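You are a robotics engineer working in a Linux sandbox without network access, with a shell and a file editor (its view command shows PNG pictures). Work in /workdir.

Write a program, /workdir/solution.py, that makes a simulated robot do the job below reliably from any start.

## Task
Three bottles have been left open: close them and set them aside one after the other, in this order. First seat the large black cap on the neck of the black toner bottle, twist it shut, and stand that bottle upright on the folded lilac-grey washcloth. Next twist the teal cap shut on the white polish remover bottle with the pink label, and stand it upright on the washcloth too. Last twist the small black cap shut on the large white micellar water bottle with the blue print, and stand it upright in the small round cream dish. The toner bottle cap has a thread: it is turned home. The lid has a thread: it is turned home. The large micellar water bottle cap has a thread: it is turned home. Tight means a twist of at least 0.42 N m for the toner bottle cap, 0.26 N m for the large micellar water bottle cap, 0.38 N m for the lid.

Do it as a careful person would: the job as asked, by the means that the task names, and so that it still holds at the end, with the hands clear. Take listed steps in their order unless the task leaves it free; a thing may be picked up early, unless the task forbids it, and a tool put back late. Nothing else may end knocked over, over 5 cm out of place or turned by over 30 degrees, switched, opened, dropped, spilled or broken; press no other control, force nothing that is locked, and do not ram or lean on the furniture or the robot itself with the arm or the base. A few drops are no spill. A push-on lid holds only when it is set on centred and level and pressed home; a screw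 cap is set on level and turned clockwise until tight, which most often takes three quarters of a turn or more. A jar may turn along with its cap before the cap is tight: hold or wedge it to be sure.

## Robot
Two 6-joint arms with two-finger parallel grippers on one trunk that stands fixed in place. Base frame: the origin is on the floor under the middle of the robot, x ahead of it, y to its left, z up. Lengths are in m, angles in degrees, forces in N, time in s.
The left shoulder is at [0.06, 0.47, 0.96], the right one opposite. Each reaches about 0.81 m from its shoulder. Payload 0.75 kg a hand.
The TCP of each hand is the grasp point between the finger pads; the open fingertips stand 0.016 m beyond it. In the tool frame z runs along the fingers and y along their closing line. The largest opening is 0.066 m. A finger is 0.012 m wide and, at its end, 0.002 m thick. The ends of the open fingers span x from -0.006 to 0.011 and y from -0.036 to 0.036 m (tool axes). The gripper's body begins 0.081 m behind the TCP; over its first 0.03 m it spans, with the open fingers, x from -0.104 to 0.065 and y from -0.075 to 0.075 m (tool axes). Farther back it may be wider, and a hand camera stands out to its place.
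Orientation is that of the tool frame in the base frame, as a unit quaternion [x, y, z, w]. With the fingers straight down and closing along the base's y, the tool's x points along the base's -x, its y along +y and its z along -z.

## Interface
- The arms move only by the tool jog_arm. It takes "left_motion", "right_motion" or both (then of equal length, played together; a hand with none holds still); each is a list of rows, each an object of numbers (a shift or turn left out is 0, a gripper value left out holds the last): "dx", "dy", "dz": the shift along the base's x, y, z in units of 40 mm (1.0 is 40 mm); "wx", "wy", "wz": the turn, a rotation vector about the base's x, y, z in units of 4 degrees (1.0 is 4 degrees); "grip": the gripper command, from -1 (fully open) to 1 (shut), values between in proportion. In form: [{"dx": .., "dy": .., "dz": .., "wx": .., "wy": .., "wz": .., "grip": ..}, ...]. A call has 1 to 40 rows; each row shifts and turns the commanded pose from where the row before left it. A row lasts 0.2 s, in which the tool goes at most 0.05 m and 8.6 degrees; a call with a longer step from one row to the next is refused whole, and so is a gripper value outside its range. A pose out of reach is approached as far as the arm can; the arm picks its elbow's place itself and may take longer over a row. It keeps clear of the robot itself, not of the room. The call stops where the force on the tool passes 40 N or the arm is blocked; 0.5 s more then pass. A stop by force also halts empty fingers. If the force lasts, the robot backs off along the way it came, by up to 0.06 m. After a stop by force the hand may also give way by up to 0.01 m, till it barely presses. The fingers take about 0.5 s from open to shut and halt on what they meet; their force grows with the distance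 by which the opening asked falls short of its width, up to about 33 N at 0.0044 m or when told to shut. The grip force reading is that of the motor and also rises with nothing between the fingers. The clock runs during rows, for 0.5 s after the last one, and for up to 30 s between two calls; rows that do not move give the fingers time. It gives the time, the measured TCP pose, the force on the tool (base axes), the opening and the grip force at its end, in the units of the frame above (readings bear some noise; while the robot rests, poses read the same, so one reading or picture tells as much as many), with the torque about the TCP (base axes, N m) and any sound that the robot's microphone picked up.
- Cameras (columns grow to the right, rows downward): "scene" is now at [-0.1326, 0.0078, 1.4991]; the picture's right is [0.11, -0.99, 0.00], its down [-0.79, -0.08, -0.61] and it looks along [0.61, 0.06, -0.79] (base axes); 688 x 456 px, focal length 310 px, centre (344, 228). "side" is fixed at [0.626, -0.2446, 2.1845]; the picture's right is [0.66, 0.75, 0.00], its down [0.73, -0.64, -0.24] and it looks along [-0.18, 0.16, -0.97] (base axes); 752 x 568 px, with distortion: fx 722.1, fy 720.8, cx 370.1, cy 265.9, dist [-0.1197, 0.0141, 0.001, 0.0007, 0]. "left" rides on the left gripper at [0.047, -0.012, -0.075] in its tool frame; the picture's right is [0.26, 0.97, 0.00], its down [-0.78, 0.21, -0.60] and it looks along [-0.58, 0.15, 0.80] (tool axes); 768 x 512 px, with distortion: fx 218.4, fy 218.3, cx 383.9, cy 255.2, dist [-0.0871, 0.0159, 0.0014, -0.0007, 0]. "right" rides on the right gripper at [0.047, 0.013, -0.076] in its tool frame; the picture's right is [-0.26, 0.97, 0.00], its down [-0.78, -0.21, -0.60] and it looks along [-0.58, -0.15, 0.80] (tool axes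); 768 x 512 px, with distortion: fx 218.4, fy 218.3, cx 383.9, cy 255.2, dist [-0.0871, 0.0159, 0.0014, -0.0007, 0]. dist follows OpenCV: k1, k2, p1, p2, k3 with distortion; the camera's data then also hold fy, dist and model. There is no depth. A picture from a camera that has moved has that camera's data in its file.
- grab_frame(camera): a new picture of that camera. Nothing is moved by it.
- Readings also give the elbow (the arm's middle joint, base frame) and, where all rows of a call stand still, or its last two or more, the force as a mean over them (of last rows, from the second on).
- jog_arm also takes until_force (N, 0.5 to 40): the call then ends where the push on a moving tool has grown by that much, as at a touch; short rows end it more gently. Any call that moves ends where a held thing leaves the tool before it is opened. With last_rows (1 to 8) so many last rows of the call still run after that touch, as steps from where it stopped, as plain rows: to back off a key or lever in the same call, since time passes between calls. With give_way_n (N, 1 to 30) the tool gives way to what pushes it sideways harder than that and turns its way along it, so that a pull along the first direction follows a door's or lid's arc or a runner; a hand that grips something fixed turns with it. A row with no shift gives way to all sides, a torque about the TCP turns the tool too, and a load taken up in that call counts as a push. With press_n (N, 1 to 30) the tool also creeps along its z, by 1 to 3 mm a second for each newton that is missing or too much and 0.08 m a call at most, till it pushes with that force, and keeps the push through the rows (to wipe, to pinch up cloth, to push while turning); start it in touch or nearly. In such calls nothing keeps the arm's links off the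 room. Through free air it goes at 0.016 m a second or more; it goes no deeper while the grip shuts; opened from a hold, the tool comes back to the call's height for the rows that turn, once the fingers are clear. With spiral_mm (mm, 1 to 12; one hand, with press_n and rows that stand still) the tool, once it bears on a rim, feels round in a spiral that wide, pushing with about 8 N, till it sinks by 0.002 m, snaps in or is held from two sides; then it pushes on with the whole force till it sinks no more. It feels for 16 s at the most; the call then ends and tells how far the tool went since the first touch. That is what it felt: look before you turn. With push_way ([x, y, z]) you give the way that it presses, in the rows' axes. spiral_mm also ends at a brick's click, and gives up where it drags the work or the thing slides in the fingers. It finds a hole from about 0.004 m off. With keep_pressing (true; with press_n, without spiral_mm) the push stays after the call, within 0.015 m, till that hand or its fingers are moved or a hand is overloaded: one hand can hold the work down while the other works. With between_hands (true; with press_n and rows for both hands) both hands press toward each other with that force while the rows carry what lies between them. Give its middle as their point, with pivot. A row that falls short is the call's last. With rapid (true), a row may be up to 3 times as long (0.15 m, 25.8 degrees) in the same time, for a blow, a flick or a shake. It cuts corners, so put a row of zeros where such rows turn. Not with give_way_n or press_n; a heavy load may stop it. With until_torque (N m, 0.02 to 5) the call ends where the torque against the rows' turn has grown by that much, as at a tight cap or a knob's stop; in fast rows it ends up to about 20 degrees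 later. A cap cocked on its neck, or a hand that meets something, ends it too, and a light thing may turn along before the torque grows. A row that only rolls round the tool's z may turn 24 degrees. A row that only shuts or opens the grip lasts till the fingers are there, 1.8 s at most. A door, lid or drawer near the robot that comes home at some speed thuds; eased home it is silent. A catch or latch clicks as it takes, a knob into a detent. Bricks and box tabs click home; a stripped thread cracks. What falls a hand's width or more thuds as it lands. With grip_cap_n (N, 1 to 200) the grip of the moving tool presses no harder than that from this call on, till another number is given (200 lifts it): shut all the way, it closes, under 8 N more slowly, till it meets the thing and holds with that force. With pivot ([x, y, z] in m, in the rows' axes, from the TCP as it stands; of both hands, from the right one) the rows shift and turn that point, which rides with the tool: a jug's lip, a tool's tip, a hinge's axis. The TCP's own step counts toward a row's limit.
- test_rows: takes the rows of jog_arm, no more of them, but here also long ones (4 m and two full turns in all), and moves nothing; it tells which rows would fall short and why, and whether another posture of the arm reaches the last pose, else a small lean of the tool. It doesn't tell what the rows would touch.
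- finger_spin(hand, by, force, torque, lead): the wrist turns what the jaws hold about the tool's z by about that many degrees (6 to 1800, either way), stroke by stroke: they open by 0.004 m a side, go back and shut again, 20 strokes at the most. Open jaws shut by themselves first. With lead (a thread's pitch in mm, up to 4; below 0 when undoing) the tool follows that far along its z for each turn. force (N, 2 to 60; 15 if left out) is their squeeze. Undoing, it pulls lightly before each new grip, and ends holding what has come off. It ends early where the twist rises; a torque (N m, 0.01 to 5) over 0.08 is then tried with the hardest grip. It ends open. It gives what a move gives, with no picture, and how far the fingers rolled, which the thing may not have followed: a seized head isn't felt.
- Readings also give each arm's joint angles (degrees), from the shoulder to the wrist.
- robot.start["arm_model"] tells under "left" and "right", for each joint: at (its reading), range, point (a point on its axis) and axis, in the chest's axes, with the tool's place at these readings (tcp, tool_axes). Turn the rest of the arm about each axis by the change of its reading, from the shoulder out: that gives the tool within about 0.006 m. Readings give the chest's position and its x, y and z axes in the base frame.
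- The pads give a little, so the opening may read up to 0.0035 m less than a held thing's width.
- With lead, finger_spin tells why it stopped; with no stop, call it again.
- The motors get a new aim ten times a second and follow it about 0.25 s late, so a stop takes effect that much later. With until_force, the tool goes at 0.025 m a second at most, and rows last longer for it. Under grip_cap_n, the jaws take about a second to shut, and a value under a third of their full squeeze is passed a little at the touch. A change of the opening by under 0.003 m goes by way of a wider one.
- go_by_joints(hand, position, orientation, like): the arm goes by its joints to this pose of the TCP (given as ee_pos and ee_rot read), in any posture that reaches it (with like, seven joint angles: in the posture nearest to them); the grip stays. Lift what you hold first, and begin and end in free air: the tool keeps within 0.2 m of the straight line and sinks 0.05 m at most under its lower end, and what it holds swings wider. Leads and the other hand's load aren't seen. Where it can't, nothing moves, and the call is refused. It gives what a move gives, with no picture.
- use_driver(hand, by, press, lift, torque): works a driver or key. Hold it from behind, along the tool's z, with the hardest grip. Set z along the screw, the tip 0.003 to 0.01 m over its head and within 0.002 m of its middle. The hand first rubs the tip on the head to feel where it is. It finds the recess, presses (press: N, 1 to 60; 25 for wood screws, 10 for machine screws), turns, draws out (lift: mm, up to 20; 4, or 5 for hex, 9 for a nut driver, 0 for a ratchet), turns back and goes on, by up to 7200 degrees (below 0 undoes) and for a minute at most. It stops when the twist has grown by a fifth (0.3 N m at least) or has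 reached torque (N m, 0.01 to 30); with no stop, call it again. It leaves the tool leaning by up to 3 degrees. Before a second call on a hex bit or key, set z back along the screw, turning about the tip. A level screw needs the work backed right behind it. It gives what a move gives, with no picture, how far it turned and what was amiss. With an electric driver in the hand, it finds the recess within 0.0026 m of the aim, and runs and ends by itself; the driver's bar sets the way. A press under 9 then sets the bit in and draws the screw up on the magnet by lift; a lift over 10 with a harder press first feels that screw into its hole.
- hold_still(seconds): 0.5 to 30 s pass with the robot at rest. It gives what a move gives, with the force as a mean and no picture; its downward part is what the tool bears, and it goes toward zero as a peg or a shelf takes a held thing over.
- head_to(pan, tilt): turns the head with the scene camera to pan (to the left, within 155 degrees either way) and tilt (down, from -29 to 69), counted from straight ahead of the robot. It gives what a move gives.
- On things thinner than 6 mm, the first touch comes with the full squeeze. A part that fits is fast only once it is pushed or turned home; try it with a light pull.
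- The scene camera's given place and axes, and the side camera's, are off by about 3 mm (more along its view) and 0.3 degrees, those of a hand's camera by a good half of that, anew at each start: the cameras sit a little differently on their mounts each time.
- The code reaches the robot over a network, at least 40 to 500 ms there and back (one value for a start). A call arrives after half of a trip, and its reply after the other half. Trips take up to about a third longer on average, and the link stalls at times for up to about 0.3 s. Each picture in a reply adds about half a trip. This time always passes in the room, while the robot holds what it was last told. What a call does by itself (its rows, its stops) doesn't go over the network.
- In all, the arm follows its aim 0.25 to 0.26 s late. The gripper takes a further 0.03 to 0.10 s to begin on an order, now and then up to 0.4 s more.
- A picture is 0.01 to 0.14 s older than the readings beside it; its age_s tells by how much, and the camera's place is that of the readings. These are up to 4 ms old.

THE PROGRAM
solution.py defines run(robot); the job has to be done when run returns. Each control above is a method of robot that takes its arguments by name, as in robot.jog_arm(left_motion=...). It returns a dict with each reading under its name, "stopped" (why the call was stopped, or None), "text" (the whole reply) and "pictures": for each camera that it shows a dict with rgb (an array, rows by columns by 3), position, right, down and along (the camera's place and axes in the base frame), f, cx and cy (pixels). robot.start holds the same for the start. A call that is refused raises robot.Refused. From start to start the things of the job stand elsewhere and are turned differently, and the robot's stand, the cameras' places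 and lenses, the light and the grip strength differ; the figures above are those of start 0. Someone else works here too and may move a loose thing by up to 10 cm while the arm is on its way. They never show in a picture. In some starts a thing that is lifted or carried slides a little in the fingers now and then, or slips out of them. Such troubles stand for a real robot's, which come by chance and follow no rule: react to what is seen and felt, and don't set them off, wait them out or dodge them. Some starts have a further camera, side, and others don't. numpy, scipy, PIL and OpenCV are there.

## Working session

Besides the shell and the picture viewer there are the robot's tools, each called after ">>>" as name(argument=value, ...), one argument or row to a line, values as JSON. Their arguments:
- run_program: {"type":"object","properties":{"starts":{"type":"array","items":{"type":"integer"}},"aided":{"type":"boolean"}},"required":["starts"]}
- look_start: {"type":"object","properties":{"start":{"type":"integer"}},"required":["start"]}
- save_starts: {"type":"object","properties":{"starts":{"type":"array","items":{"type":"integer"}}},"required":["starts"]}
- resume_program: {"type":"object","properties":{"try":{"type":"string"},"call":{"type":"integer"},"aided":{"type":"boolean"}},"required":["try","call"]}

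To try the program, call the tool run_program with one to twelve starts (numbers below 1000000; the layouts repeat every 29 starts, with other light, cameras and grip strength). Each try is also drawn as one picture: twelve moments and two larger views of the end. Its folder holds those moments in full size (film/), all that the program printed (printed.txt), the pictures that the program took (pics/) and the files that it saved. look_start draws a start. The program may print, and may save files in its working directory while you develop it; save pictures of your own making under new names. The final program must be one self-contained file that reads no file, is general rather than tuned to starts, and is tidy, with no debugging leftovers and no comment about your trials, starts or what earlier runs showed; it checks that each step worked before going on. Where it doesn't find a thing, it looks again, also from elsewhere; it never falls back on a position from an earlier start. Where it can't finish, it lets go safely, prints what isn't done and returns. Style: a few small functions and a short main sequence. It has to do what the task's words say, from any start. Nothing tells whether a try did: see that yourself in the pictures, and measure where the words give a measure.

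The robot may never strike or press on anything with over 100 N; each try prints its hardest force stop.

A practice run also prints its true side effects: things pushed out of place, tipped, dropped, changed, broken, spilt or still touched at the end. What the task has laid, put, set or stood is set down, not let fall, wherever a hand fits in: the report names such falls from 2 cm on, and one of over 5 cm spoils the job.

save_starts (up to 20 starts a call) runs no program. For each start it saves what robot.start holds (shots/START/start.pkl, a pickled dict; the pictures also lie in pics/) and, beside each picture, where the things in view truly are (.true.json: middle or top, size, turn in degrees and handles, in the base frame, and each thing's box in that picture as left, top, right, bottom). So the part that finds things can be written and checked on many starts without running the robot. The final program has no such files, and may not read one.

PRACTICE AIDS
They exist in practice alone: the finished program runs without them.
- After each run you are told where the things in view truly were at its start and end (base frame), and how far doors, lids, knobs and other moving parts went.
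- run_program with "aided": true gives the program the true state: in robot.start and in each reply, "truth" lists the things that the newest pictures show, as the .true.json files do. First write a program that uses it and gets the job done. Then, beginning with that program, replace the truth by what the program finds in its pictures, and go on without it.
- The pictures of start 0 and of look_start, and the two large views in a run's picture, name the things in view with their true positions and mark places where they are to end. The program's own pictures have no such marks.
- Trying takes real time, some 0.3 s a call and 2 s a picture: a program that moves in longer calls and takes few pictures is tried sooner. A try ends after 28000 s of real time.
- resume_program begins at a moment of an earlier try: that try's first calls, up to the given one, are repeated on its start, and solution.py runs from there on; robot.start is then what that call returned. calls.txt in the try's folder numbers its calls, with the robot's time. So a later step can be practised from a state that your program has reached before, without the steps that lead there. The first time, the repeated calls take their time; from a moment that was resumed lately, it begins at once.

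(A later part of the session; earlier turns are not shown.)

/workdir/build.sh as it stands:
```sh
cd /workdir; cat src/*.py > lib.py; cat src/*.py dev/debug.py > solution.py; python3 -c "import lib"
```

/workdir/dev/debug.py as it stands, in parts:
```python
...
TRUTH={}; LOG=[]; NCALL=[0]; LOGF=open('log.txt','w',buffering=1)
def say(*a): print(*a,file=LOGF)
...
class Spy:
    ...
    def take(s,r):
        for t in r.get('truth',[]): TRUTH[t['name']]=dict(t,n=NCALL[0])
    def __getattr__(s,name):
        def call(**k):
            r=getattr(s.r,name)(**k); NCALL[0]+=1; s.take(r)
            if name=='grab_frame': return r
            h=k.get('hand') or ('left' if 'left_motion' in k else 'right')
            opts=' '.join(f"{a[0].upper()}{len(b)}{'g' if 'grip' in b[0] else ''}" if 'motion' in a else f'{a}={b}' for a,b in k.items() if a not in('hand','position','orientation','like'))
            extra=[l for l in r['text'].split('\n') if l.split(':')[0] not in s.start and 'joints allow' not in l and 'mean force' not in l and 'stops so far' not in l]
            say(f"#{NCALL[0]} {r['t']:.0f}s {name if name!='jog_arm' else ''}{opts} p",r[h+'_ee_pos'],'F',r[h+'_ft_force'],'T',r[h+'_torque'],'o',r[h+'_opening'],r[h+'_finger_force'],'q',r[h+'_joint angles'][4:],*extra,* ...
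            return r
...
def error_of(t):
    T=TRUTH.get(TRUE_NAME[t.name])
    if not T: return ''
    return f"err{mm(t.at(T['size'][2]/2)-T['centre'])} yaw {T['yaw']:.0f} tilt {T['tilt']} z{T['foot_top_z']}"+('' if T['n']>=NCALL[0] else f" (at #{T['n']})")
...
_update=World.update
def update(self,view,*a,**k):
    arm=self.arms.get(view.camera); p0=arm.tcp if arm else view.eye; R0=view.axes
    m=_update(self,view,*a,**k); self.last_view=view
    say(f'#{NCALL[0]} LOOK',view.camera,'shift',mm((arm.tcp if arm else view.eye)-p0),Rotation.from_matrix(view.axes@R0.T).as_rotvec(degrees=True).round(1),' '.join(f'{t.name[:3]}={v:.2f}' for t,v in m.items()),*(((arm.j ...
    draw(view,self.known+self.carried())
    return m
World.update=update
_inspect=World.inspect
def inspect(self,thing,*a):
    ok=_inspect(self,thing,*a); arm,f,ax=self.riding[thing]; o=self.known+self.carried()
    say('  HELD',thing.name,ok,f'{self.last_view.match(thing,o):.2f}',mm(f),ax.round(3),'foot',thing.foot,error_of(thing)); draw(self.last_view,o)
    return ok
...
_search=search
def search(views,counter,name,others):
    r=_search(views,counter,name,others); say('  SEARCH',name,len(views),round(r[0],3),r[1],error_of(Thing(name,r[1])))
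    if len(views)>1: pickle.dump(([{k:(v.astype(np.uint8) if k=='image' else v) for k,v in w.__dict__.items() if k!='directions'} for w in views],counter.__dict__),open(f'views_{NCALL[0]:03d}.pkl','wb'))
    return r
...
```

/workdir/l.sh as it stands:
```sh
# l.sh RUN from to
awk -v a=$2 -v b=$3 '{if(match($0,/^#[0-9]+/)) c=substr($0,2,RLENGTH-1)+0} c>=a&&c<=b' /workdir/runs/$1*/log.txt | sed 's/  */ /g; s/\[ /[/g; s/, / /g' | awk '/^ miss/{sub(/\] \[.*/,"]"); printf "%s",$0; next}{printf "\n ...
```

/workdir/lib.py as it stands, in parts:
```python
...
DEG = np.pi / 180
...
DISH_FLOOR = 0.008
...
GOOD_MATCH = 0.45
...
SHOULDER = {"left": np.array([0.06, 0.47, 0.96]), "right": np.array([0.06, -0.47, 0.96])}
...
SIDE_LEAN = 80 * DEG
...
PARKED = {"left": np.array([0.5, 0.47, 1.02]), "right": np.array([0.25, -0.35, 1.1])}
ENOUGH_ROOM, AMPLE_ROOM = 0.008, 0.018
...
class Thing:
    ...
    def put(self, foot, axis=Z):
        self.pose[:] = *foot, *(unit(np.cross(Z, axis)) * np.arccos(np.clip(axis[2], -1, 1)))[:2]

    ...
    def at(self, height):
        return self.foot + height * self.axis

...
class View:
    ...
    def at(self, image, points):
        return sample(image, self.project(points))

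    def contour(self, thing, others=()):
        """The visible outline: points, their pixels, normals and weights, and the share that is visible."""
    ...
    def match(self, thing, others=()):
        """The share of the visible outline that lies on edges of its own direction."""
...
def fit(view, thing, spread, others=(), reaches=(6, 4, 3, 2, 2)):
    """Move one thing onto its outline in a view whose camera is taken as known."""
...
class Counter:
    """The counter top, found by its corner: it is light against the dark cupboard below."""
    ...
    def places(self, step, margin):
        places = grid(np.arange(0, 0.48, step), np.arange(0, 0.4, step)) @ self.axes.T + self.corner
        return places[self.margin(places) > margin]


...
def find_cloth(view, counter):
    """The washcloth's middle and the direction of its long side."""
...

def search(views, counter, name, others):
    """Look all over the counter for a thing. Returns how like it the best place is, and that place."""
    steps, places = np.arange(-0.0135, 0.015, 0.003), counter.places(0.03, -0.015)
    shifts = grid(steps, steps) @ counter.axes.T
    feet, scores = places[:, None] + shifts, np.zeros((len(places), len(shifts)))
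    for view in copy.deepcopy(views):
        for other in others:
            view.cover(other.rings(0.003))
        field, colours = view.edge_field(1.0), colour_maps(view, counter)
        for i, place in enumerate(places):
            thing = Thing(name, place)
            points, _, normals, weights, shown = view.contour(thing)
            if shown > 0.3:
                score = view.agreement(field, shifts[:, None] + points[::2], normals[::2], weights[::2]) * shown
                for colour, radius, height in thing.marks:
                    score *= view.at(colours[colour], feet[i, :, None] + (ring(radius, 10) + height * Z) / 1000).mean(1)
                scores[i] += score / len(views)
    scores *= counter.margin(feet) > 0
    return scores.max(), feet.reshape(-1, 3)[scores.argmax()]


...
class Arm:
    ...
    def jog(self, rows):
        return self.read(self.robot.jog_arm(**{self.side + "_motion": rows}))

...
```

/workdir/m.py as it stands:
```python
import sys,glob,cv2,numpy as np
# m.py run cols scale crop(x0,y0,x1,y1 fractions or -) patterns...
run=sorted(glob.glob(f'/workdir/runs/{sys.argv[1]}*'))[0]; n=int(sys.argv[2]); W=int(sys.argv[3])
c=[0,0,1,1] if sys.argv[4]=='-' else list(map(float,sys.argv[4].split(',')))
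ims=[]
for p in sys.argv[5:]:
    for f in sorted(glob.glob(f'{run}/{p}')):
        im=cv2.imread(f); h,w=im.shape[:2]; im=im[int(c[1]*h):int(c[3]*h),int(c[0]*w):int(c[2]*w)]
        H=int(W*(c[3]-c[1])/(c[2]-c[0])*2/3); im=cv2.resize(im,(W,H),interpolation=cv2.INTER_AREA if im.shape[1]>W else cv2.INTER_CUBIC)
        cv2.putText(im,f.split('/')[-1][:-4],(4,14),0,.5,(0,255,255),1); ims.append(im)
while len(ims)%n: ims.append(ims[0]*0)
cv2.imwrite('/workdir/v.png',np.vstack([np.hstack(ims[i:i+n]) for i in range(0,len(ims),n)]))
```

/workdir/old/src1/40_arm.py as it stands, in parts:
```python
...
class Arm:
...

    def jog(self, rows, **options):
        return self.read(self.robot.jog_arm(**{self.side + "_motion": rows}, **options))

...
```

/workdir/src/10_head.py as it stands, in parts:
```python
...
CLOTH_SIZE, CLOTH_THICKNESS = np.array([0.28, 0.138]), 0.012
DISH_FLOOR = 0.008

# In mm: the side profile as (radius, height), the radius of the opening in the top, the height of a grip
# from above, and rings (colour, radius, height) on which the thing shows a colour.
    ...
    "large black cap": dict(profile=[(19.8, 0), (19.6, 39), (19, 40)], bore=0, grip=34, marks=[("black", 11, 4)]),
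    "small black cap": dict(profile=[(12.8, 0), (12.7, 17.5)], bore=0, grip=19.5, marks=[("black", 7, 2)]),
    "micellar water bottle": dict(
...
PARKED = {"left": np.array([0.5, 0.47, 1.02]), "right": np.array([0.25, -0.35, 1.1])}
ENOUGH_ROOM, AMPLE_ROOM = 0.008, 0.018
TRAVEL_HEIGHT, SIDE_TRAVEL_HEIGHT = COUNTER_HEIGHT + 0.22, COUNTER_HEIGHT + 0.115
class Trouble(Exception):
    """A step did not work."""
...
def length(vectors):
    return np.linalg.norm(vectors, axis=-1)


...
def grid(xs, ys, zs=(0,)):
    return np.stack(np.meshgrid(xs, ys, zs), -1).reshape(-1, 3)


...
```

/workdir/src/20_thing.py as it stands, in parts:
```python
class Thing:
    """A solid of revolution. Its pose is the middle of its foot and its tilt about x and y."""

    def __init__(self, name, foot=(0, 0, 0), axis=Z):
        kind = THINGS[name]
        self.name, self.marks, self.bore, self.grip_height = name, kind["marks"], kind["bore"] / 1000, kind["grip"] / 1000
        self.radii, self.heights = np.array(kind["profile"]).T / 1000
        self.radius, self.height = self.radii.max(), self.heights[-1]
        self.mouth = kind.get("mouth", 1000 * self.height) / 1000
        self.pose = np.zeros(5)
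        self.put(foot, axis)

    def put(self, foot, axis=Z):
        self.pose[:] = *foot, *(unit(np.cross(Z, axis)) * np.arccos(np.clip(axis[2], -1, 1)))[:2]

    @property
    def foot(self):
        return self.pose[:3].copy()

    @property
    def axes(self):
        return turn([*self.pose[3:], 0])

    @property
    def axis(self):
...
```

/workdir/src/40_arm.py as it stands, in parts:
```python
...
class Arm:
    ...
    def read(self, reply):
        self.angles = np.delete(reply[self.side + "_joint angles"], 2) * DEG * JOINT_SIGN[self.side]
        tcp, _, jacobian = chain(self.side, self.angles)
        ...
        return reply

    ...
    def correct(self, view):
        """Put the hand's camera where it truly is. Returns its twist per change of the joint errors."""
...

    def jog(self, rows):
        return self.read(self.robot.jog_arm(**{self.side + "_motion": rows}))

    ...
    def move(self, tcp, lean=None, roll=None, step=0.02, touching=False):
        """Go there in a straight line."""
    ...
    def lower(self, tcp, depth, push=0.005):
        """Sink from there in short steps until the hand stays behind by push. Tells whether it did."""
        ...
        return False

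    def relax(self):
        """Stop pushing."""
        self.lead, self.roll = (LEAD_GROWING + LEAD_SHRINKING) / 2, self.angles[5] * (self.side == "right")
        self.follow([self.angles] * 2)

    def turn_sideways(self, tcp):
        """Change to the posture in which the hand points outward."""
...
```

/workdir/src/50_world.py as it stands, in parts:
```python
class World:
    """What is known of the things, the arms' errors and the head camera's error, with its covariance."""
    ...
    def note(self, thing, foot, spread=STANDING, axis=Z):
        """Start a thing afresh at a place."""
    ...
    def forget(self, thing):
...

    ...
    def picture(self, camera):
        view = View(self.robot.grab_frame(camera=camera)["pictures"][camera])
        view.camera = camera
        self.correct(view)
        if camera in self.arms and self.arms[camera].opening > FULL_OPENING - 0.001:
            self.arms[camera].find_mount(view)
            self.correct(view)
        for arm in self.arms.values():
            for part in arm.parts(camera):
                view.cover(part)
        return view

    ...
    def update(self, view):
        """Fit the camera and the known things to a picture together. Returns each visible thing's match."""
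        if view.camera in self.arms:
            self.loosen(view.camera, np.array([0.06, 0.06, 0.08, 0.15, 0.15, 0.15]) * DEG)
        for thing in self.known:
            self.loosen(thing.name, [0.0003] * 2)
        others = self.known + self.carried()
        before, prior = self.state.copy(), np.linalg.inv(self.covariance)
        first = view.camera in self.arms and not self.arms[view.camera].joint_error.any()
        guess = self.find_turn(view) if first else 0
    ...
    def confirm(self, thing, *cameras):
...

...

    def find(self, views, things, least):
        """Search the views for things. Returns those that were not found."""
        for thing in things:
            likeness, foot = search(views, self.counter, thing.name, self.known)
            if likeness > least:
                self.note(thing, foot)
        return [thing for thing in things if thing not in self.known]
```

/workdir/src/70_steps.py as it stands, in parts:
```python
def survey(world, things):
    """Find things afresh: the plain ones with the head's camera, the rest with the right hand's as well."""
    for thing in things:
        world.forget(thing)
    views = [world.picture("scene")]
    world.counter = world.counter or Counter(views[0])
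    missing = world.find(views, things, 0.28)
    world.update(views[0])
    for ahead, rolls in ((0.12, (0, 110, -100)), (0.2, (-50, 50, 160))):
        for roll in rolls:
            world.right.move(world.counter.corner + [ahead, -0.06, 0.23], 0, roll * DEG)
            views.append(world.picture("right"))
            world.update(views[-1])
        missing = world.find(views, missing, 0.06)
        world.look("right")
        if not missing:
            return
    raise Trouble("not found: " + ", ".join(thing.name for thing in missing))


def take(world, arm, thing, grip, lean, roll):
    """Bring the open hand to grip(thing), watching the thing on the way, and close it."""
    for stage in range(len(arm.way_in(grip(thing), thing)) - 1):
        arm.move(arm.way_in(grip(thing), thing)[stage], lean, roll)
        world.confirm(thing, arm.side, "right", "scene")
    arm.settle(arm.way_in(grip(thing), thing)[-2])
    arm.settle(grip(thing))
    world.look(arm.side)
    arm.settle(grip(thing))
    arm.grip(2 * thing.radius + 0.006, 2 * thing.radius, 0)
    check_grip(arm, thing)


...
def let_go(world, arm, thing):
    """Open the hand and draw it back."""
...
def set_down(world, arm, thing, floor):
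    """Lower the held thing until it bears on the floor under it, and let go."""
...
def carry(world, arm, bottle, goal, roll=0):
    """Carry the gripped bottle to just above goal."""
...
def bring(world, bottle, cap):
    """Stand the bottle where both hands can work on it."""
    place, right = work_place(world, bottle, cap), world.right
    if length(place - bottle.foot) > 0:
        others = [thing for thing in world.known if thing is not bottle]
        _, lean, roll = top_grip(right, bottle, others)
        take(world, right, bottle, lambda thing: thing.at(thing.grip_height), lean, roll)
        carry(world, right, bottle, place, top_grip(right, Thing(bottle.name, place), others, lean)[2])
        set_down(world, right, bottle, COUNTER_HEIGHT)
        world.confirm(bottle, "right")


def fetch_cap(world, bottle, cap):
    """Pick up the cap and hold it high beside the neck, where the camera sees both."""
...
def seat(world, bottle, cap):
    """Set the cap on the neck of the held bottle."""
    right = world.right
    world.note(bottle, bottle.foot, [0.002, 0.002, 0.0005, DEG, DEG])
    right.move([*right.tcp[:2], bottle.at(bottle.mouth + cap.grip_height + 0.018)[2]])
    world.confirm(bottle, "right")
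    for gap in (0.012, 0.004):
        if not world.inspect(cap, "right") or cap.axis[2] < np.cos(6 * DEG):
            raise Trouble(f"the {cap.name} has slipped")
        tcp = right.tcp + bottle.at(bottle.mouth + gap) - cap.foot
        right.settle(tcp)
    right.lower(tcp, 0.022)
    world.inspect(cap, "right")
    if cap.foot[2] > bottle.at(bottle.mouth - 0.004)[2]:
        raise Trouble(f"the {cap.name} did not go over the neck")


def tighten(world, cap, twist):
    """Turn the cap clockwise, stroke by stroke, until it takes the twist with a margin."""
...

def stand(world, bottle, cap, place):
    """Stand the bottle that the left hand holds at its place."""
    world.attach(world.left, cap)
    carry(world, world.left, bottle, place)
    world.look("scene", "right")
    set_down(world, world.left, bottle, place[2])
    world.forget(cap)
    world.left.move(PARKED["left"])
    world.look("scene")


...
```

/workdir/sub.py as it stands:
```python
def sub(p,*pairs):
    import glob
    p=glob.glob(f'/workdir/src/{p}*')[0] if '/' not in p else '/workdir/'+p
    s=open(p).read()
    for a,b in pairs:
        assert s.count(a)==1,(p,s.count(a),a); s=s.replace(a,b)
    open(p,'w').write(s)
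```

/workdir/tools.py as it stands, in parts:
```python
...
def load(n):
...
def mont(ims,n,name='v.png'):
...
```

```bash
cd /workdir && sh l.sh 010 220 227 200; cat > solution.py <<'E'
import numpy as np
def run(robot):
    r=robot.grab_frame(camera='right')
    T={t['name']:t for t in r['truth']}
    print(T.get('lid'))
    for i in range(26):
        r=robot.jog_arm(right_motion=[{'wz':-3/4}])
        T={t['name']:t for t in r['truth']}
        print(i,r['right_joint angles'][6],r['right_torque'][2],r['left_torque'][2],r['right_ee_pos'][2],r['right_opening'],[(T[n]['yaw'],T[n]['tilt']) for n in ('lid','polish remover bottle')],[l for l in r['text'].split('\n') if l.split(':')[0] not in robot.start and 'allow' not in l])
E
```

```text
#220 374s R2 p [0.4143 -0.1818 0.9637] F [-1.1 1.7 -0.7] T [-0.08 0.06 0.05] o 0.0259 33.0 q [-0.5 75.8 26.6]
#221 376s R2 p [0.4142 -0.1818 0.9638] F [4.8 5.8 2.2] T [-0.13 0.34 0.07] o 0.0259 32.4 q [-0.5 75.8 41.4]
#222 377s R2 p [0.4139 -0.1817 0.9636] F [-3.8 -1.4 -3.0] T [0.1 -0.09 0.07] o 0.0259 32.8 q [-0.7 75.8 56.4]
#223 378s R2 p [0.4139 -0.1817 0.9637] F [-0.2 1.3 -0.5] T [-0.19 0.16 0.08] o 0.0259 32.9 q [-0.6 75.8 71.6]
#224 379s R2 p [0.4137 -0.1816 0.9638] F [-1.3 0.3 -0.9] T [0.01 -0.05 0.44] o 0.0259 32.9 q [-0.6 75.9 85.5]
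#225 381s R1 p [0.4129 -0.1817 0.9642] F [-8.4 -6.4 -5.1] T [0.28 -0.14 0.51] o 0.0259 32.9 q [-0.6 76.1 89.1]
#226 382s R1 p [0.4131 -0.1812 0.9643] F [4.8 5.1 3.6] T [-0.32 0.45 0.55] o 0.0259 33.0 q [-0.6 76.0 93.2]
<< tighten #226 | tea [0.412 -0.1834 0.9447] err[-2.1 1.6 -1.3] yaw 159 tilt 2 z[0.945 0.964]
>> let_go #226 teal cap
#227 383s R2 p [0.4131 -0.1811 0.9644] F [0.0 -0.1 -0.4] T [0.24 0.12 0.2] o 0.0259 33.1 q [-0.8 76.0 93.2] miss [0. 0.1 0.1]
```

>>> resume_program(
  try="010_start0",
  call=222,
  aided=true,
)

```text
start 0: the program ran to its end; ended at 407 s after 27 calls; force stops 0; side effects: nail remover is still touched; nail remover/cap is still touched; picture: runs/013_start0/film.png
truly, at the start (base frame, m): toner bottle middle [0.4, -0.158, 0.898], turned 88.0 degrees; washcloth middle [0.589, 0.177, 0.825], its own corners [[0.654, 0.322, 0.823], [0.438, 0.142, 0.823], [0.441, 0.136, 0.829], [0.656, 0.316, 0.829]], 53% lying open; polish remover bottle middle [0.511, -0.196, 0.886], turned -155.0 degrees; large micellar water bottle middle [0.528, -0.327, 0.887], turned 59.0 degrees; trinket dish middle [0.45, -0.017, 0.837], turned -53.0 degrees; toner bottle cap middle [0.304, -0.078, 0.84], turned -135.0 degrees; lid middle [0.346, -0.035, 0.829], turned -135.0 degrees; large micellar water bottle cap middle [0.396, -0.071, 0.829], turned -135.0 degrees; door knob middle [0.57, -0.591, 0.977], turned to -0.0 degrees (shut 0.0, open 50.0)
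truly, at the end (base frame, m): toner bottle middle [0.644, 0.224, 0.906], turned 122.0 degrees; washcloth middle [0.589, 0.177, 0.825], its own corners [[0.654, 0.322, 0.823], [0.438, 0.142, 0.823], [0.441, 0.136, 0.829], [0.656, 0.316, 0.829]], 53% lying open; polish remover bottle middle [0.411, -0.185, 0.9], turned -154.0 degrees; large micellar water bottle middle [0.528, -0.327, 0.887], turned 59.0 degrees; trinket dish middle [0.45, -0.017, 0.837], turned -53.0 degrees; lid middle [0.411, -0.187, 0.961], turned 149.0 degrees; large micellar water bottle cap middle [0.396, -0.071, 0.829], turned -135.0 degrees; cold tap middle [0.847, -0.167, 0.866], turned to 0.0 degrees (shut 0.0, open 120.0); door knob middle [0.57, -0.591, 0.977], turned to -0.0 degrees (shut 0.0, open 50.0)
truly, parts that move: door knob turns from 0 (shut) to 50 (open) degrees: -0 at the start, -0 to -0 on the way, -0 at the end; cold tap turns from 0 (shut) to 120 (open) degrees: 0 at the start, 0 to 0 on the way, 0 at the end; hot tap turns from 0 (shut) to 120 (open) degrees: 0 at the start, 0 to 0 on the way, 0 at the end; floss box lid turns from 0 (shut) to 110 (open) degrees: -0 at the start, -0 to -0 on the way, -0 at the end
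{'name': 'lid', 'centre': [0.416, -0.185, 0.954], 'size': [0.028, 0.028, 0.018], 'yaw': -165.0, 'tilt': 1, 'foot_top_z': [0.945, 0.963]}
0 59.9 0.05 -0.01 0.9639 0.0259 [(-168.0, 1), (-147.0, 1)] []
1 63.1 0.03 -0.02 0.964 0.0259 [(-171.0, 1), (-147.0, 1)] []
2 65.9 0.06 -0.02 0.9641 0.0259 [(-174.0, 1), (-147.0, 1)] []
3 69.1 0.06 -0.05 0.9644 0.0259 [(-177.0, 1), (-147.0, 1)] []
4 72.4 0.06 -0.05 0.9646 0.0259 [(180.0, 1), (-147.0, 1)] []
5 75.5 0.12 -0.07 0.9654 0.0259 [(177.0, 1), (-147.0, 1)] []
6 78.0 0.16 -0.12 0.9657 0.0259 [(175.0, 1), (-147.0, 1)] []
7 80.9 0.25 -0.21 0.9663 0.0259 [(172.0, 1), (-147.0, 1)] []
8 83.8 0.33 -0.29 0.9665 0.0259 [(169.0, 1), (-147.0, 1)] []
9 86.8 0.44 -0.38 0.9671 0.0259 [(166.0, 1), (-148.0, 1)] []
10 89.6 0.43 -0.4 0.9674 0.0259 [(164.0, 1), (-149.0, 1)] []
11 92.8 0.52 -0.35 0.9675 0.0259 [(161.0, 1), (-150.0, 1)] []
12 95.5 0.65 -0.48 0.9677 0.0259 [(158.0, 1), (-150.0, 1)] []
13 98.8 0.54 -0.43 0.968 0.0259 [(155.0, 1), (-153.0, 1)] []
14 101.1 0.71 -0.62 0.9684 0.0259 [(153.0, 1), (-153.0, 1)] []
15 104.2 0.73 -0.55 0.9688 0.0259 [(152.0, 1), (-153.0, 1)] []
16 107.2 0.74 -0.53 0.9689 0.0259 [(151.0, 1), (-153.0, 1)] []
17 110.3 0.72 -0.6 0.9691 0.0262 [(151.0, 0), (-153.0, 0)] []
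18 113.5 0.72 -0.51 0.9693 0.0262 [(150.0, 0), (-153.0, 0)] []
19 117.0 0.52 -0.39 0.9693 0.0256 [(150.0, 1), (-153.0, 1)] []
20 119.9 0.47 -0.44 0.9698 0.0256 [(150.0, 1), (-153.0, 1)] []
21 122.5 0.69 -0.46 0.9697 0.0253 [(150.0, 1), (-153.0, 1)] []
22 125.8 0.65 -0.54 0.97 0.0256 [(150.0, 1), (-153.0, 1)] []
23 128.4 0.7 -0.47 0.9701 0.0253 [(150.0, 1), (-154.0, 1)] []
24 131.7 0.68 -0.55 0.9702 0.025 [(150.0, 1), (-154.0, 1)] []
25 135.3 0.44 -0.35 0.9703 0.0243 [(149.0, 1), (-154.0, 1)] []
```

```bash
cd /workdir && cat > a15.py <<'E'
from tools import *
import lib
im=np.full((700,700,3),255,np.uint8)
S=1000
def px(p): return (int(100+S*p[0]),int(620-S*p[1]))
cv2.line(im,px((0,0)),px((0.6,0)),(0,0,0)); cv2.line(im,px((0,0)),px((0,0.6)),(0,0,0))
cv2.ellipse(im,px(lib.SINK_MIDDLE),tuple((lib.SINK_RADII*S).astype(int).tolist()),0,0,360,(0,0,0))
A=Rot.from_euler('z',-45,degrees=True).as_matrix()
col={'toner bottle':(0,0,0),'polish remover bottle':(255,0,150),'large micellar water bottle':(0,0,255),'trinket dish':(200,160,0),'toner bottle cap':(90,90,90),'lid':(0,170,170),'large micellar water bottle cap':(90,90,90),'washcloth':(150,0,255),'cold tap':(255,0,0),'hot tap':(255,0,0)}
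for n in range(29):
    s,T=load(n)
    if 'toner bottle cap' not in T: continue
    c=np.array(T['toner bottle cap']['centre'])+[-.06,-.002,0]
    for k,v in col.items():
        if k in T:
            p=(np.array(T[k]['centre'])-c)@A
            cv2.circle(im,px(p),5,v,-1)
    for sh in lib.SHOULDER.values(): cv2.circle(im,px((sh-c)@A),3,(0,200,0),-1)
mont([im],1)
E
python3 a15.py; cp v.png v2.png; python3 m.py 010 3 600 - 'fit_007*' 'fit_009*' 'fit_011*' 'fit_014*' 'fit_016*' 'fit_018*'
```

```text
(no output)
```

View /workdir/v2.png

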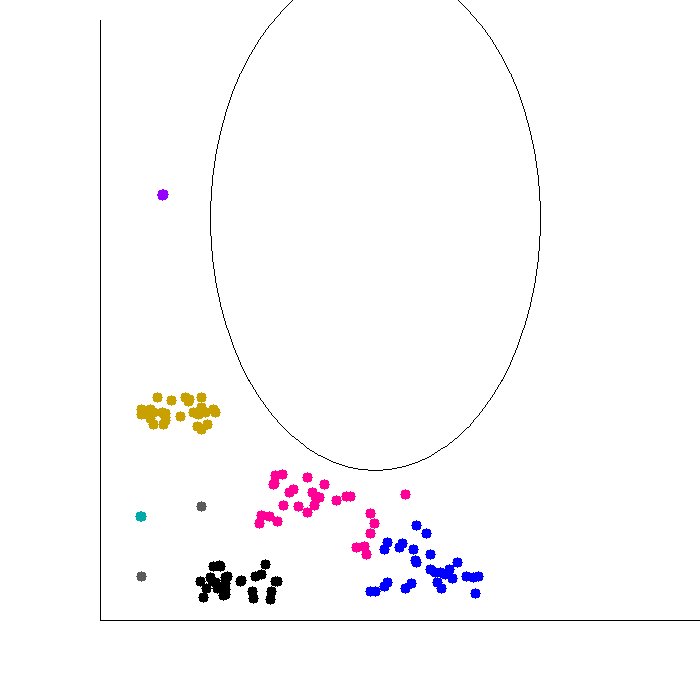

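View /workdir/v.png

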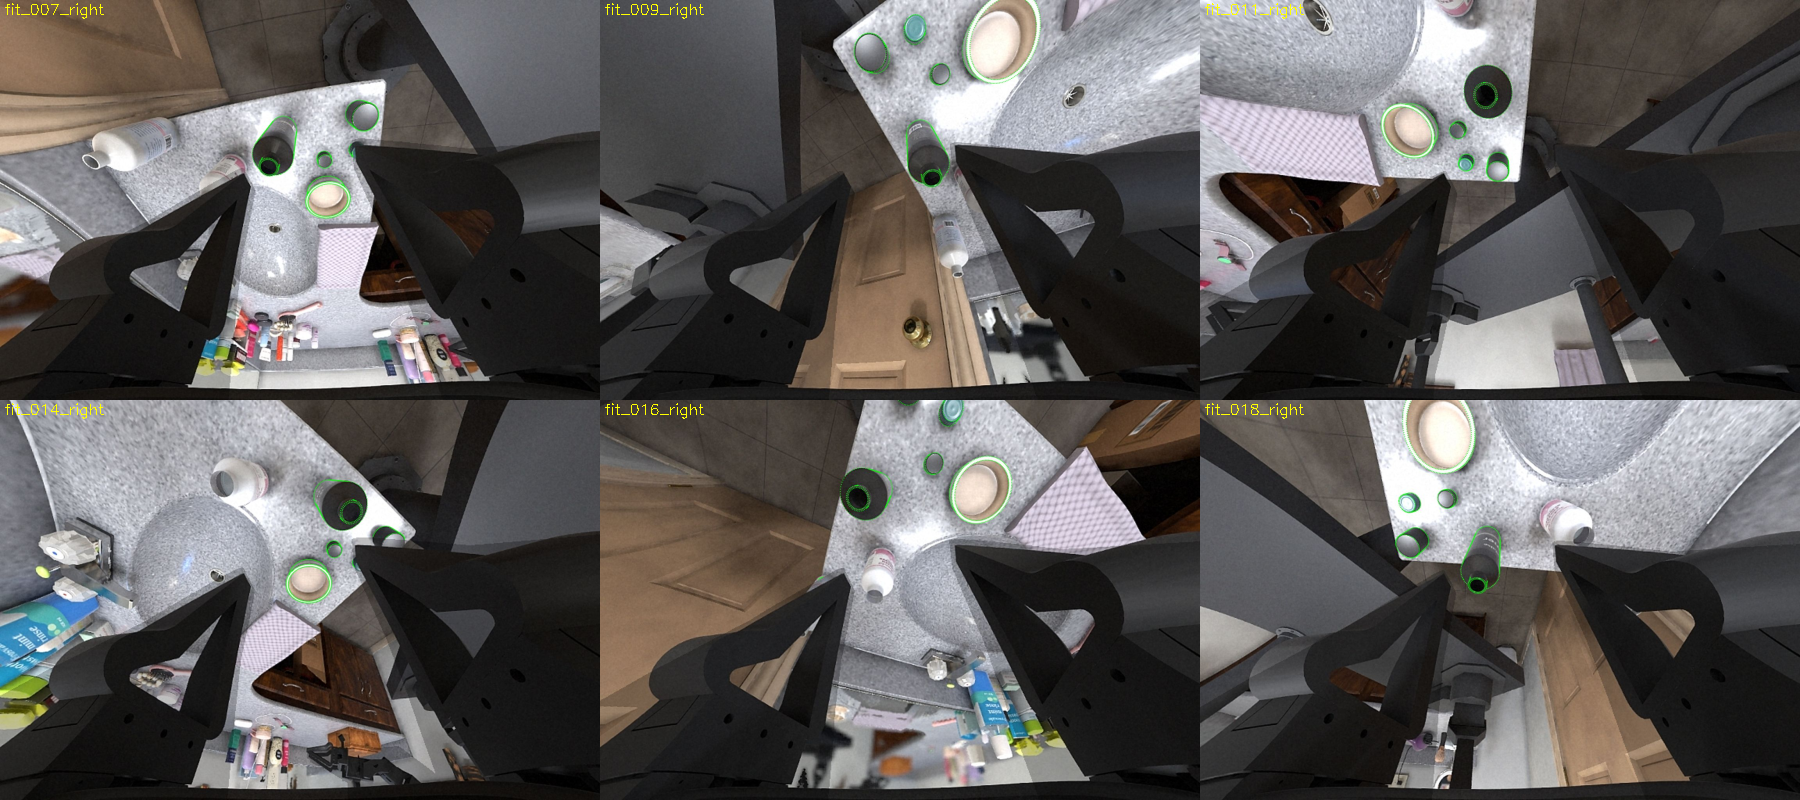

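```bash
cd /workdir && cat > e1.py <<'E'
from sub import sub
sub('10',
('profile=[(12.8, 0), (12.7, 17.5)]','profile=[(12.8, 0), (12.6, 16.8), (12, 17.8)]'),
('DISH_FLOOR = 0.008\n','DISH_FLOOR = 0.008\nHOME_DEPTH = 0.0135  # how far a tight cap reaches down over the neck\n'),
('ENOUGH_ROOM,','''# Rounds of places from which the right hand looks: along the counter's two edges, and the roll in degrees.
VIEWPOINTS = (((0.08, 0.11, -10), (0.19, 0.11, -20), (0.3, 0.11, -30)), ((0.3, 0.06, 60), (0.17, 0.2, -20), (0.05, 0.2, -90)))
ENOUGH_ROOM,'''))
sub('20',
('''    @property
    def foot(self):''','''    def wear(self, cap):
        """Make the tight cap a part of this bottle."""
        edge = self.mouth - HOME_DEPTH
        heights = np.r_[self.heights[self.heights < edge - 0.001], edge - 0.0001]
        self.radii = np.r_[np.interp(heights, self.heights, self.radii), cap.radii]
        self.heights, self.height = np.r_[heights, edge + cap.heights], edge + cap.height
        self.marks = self.marks[:2] + [(colour, radius, 1000 * edge + height) for colour, radius, height in cap.marks]
        self.bore, self.closed = 0, True

    @property
    def foot(self):'''),
('self.pose = np.zeros(5)','self.pose, self.closed = np.zeros(5), False'))
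sub('35',
('''        places = grid(np.arange(0, 0.48, step), np.arange(0, 0.4, step)) @ self.axes.T + self.corner
''','''        """Places on the near side of the sink."""
        flat = grid(np.arange(0, 0.5, step), np.arange(0, 0.4, step))
        places = flat[flat[:, :2].min(1) < 0.22] @ self.axes.T + self.corner
'''))
sub('40',
('''    def jog(self, rows):
        return self.read(self.robot.jog_arm(**{self.side + "_motion": rows}))''','''    def jog(self, rows, **options):
        return self.read(self.robot.jog_arm(**{self.side + "_motion": rows}, **options))'''),
('''    def relax(self):''','''    def feel_in(self):
        """Press down lightly and feel round until the held thing sinks."""
        self.jog([{}] * 10, press_n=8, spiral_mm=4)
        self.command = self.angles

    def relax(self):'''))
sub('50',
('''        self.correct(view)
        return matches

    def look(self, *cameras):
        """Take pictures and learn from them. Returns the things that are seen where they should be."""
        return {thing for camera in cameras for thing, match in self.update(self.picture(camera)).items() if match > GOOD_MATCH}
''','''        self.correct(view)
        self.matches = matches
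        return set(used)

    def look(self, *cameras):
        """Take pictures and learn from them. Returns the things that are seen where they should be."""
        return {thing for camera in cameras for thing in self.update(self.picture(camera))}
'''),
("Returns each visible thing's match.","Returns those that fit."),
('''    def find(self, views, things, least):
        """Search the views for things. Returns those that were not found."""
        for thing in things:
            likeness, foot = search(views, self.counter, thing.name, self.known)
            if likeness > least:
                self.note(thing, foot)
        return [thing for thing in things if thing not in self.known]
''','''    def missing(self):
        return [thing for thing in self.things.values() if thing not in self.known and thing not in self.riding]

    def find(self, views, least):
        """Search the views for the missing things."""
        for thing in self.missing():
            likeness, foot = search(views, self.counter, thing, self.known)
            if likeness > least:
                self.note(thing, foot)
'''))
sub('20',('''    def wear(self, cap):''','''    def moved(self, foot):
        """A copy that stands upright at foot."""
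        twin = copy.copy(self)
        twin.pose = np.r_[foot, 0, 0]
        return twin

    def wear(self, cap):'''),
('def __init__(self, name, foot=(0, 0, 0), axis=Z):','def __init__(self, name):'),
('''        self.put(foot, axis)

''','\n'))
sub('35',('def search(views, counter, name, others)','def search(views, counter, thing, others)'),
('''            thing = Thing(name, place)
            points, _, normals, weights, shown = view.contour(thing)''','''            points, _, normals, weights, shown = view.contour(thing.moved(place))'''))
sub('60',('Thing(bottle.name, place)','bottle.moved(place)'))
s=open('src/70_steps.py').read()
a=s.index('def survey'); b=s.index('def take')
s=s[:a]+'''def survey(world):
    """Look over the counter, and search afresh for each thing that is not where it was."""
    views = [world.picture("scene")]
    if not world.counter:
        world.counter = Counter(views[0])
        world.find(views, 0.28)
    seen = world.update(views[0])
    for viewpoints in VIEWPOINTS:
        for *place, roll in viewpoints:
            world.right.move(world.counter.corner + world.counter.axes @ [*place, 0.25], 0, roll * DEG, step=0.04)
            views.append(world.picture("right"))
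            seen |= world.update(views[-1])
        world.known = [thing for thing in world.known if thing in seen]
        world.find(views, 0.06)
        seen |= set(world.known)
        if not world.missing():
            return
    raise Trouble("not found: " + ", ".join(thing.name for thing in world.missing()))


'''+s[b:]
a=s.index('def stand(')
s=s[:a]+'''def hold(world, bottle):
    take(world, world.left, bottle, side_grip, SIDE_LEAN, 0)
    world.left.relax()


def close(world, bottle, cap, twist):
    """Close the bottle. The left hand keeps hold of it."""
    fetch_cap(world, bottle, cap)
    hold(world, bottle)
    seat(world, bottle, cap)
    tighten(world, cap, twist)
    world.forget(cap)
    del world.things[cap.name]
    bottle.wear(cap)
    let_go(world, world.right, cap)
    world.right.move(PARKED["right"], roll=0, step=0.04)


def stand(world, bottle, place):
    """Stand the bottle that the left hand holds at its place."""
    carry(world, world.left, bottle, place)
    world.look("scene", "right")
    set_down(world, world.left, bottle, place[2])
    world.left.move(PARKED["left"])
    world.confirm(bottle, "scene")


def run(robot):
    world = World(robot)
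    left, right, things = world.left, world.right, world.things
    robot.head_to(pan=-5, tilt=50)
    right.move(PARKED["right"], roll=0)
    left.move([0.33, 0.4, 1.1], roll=0)
    left.turn_sideways(PARKED["left"])
    for bottle, cap, twist, place in (("toner bottle", "large black cap", 0.42, lambda: middle + 0.07 * lengthways),
                                      ("polish remover bottle", "teal cap", 0.38, lambda: middle - 0.01 * lengthways),
                                      ("micellar water bottle", "small black cap", 0.26, lambda: things["dish"].at(DISH_FLOOR))):
        bottle, cap = things[bottle], things[cap]
        survey(world)
        middle, lengthways = find_cloth(world.picture("scene"), world.counter)
        bring(world, bottle, cap)
        close(world, bottle, cap, twist)
        stand(world, bottle, place())
'''
open('src/70_steps.py','w').write(s)
sub('70',('Thing(bottle.name, place)','bottle.moved(place)'),
('''    right.lower(tcp, 0.022)
    world.inspect(cap, "right")
    if cap.foot[2] > bottle.at(bottle.mouth - 0.004)[2]:
        raise Trouble(f"the {cap.name} did not go over the neck")
''','''    for _ in range(3):
        right.lower(tcp, 0.022)
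        world.inspect(cap, "right")
        if cap.foot[2] < bottle.at(bottle.mouth - 0.005)[2]:
            return
        right.feel_in()
        tcp = right.tcp
    raise Trouble(f"the {cap.name} did not go over the neck")
'''))
sub('dev/debug.py',("m=_update(self,view,*a,**k); self.last_view=view","r=_update(self,view,*a,**k); self.last_view=view; m=self.matches"),("    return m\n","    return r\n"),
('''def search(views,counter,name,others):
    r=_search(views,counter,name,others); say('  SEARCH',name,len(views),round(r[0],3),r[1],error_of(Thing(name,r[1])))''','''def search(views,counter,thing,others):
    r=_search(views,counter,thing,others); say('  SEARCH',thing.name,len(views),round(r[0],3),r[1],error_of(thing.moved(r[1])))'''),
("        for t in r.get('truth',[]): TRUTH[t['name']]=dict(t,n=NCALL[0])",
"""        for t in r.get('truth',[]):
            o=TRUTH.get(t['name']); TRUTH[t['name']]=dict(t,n=NCALL[0])
            if 'left_ee_pos' in r: s.hands=[np.array(r[h+'_ee_pos']) for h in ('left','right')]
            if o and 'centre' in t and length(np.subtract(t['centre'],o['centre']))>0.005 and min(length(h-t['centre']) for h in s.hands)>0.1: say(f'#{NCALL[0]} MOVED',t['name'],o['centre'],f"(#{o['n']})",t['centre'],t.get('tilt'))"""))
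E
python3 e1.py && sh build.sh
```

```text
(no output)
```

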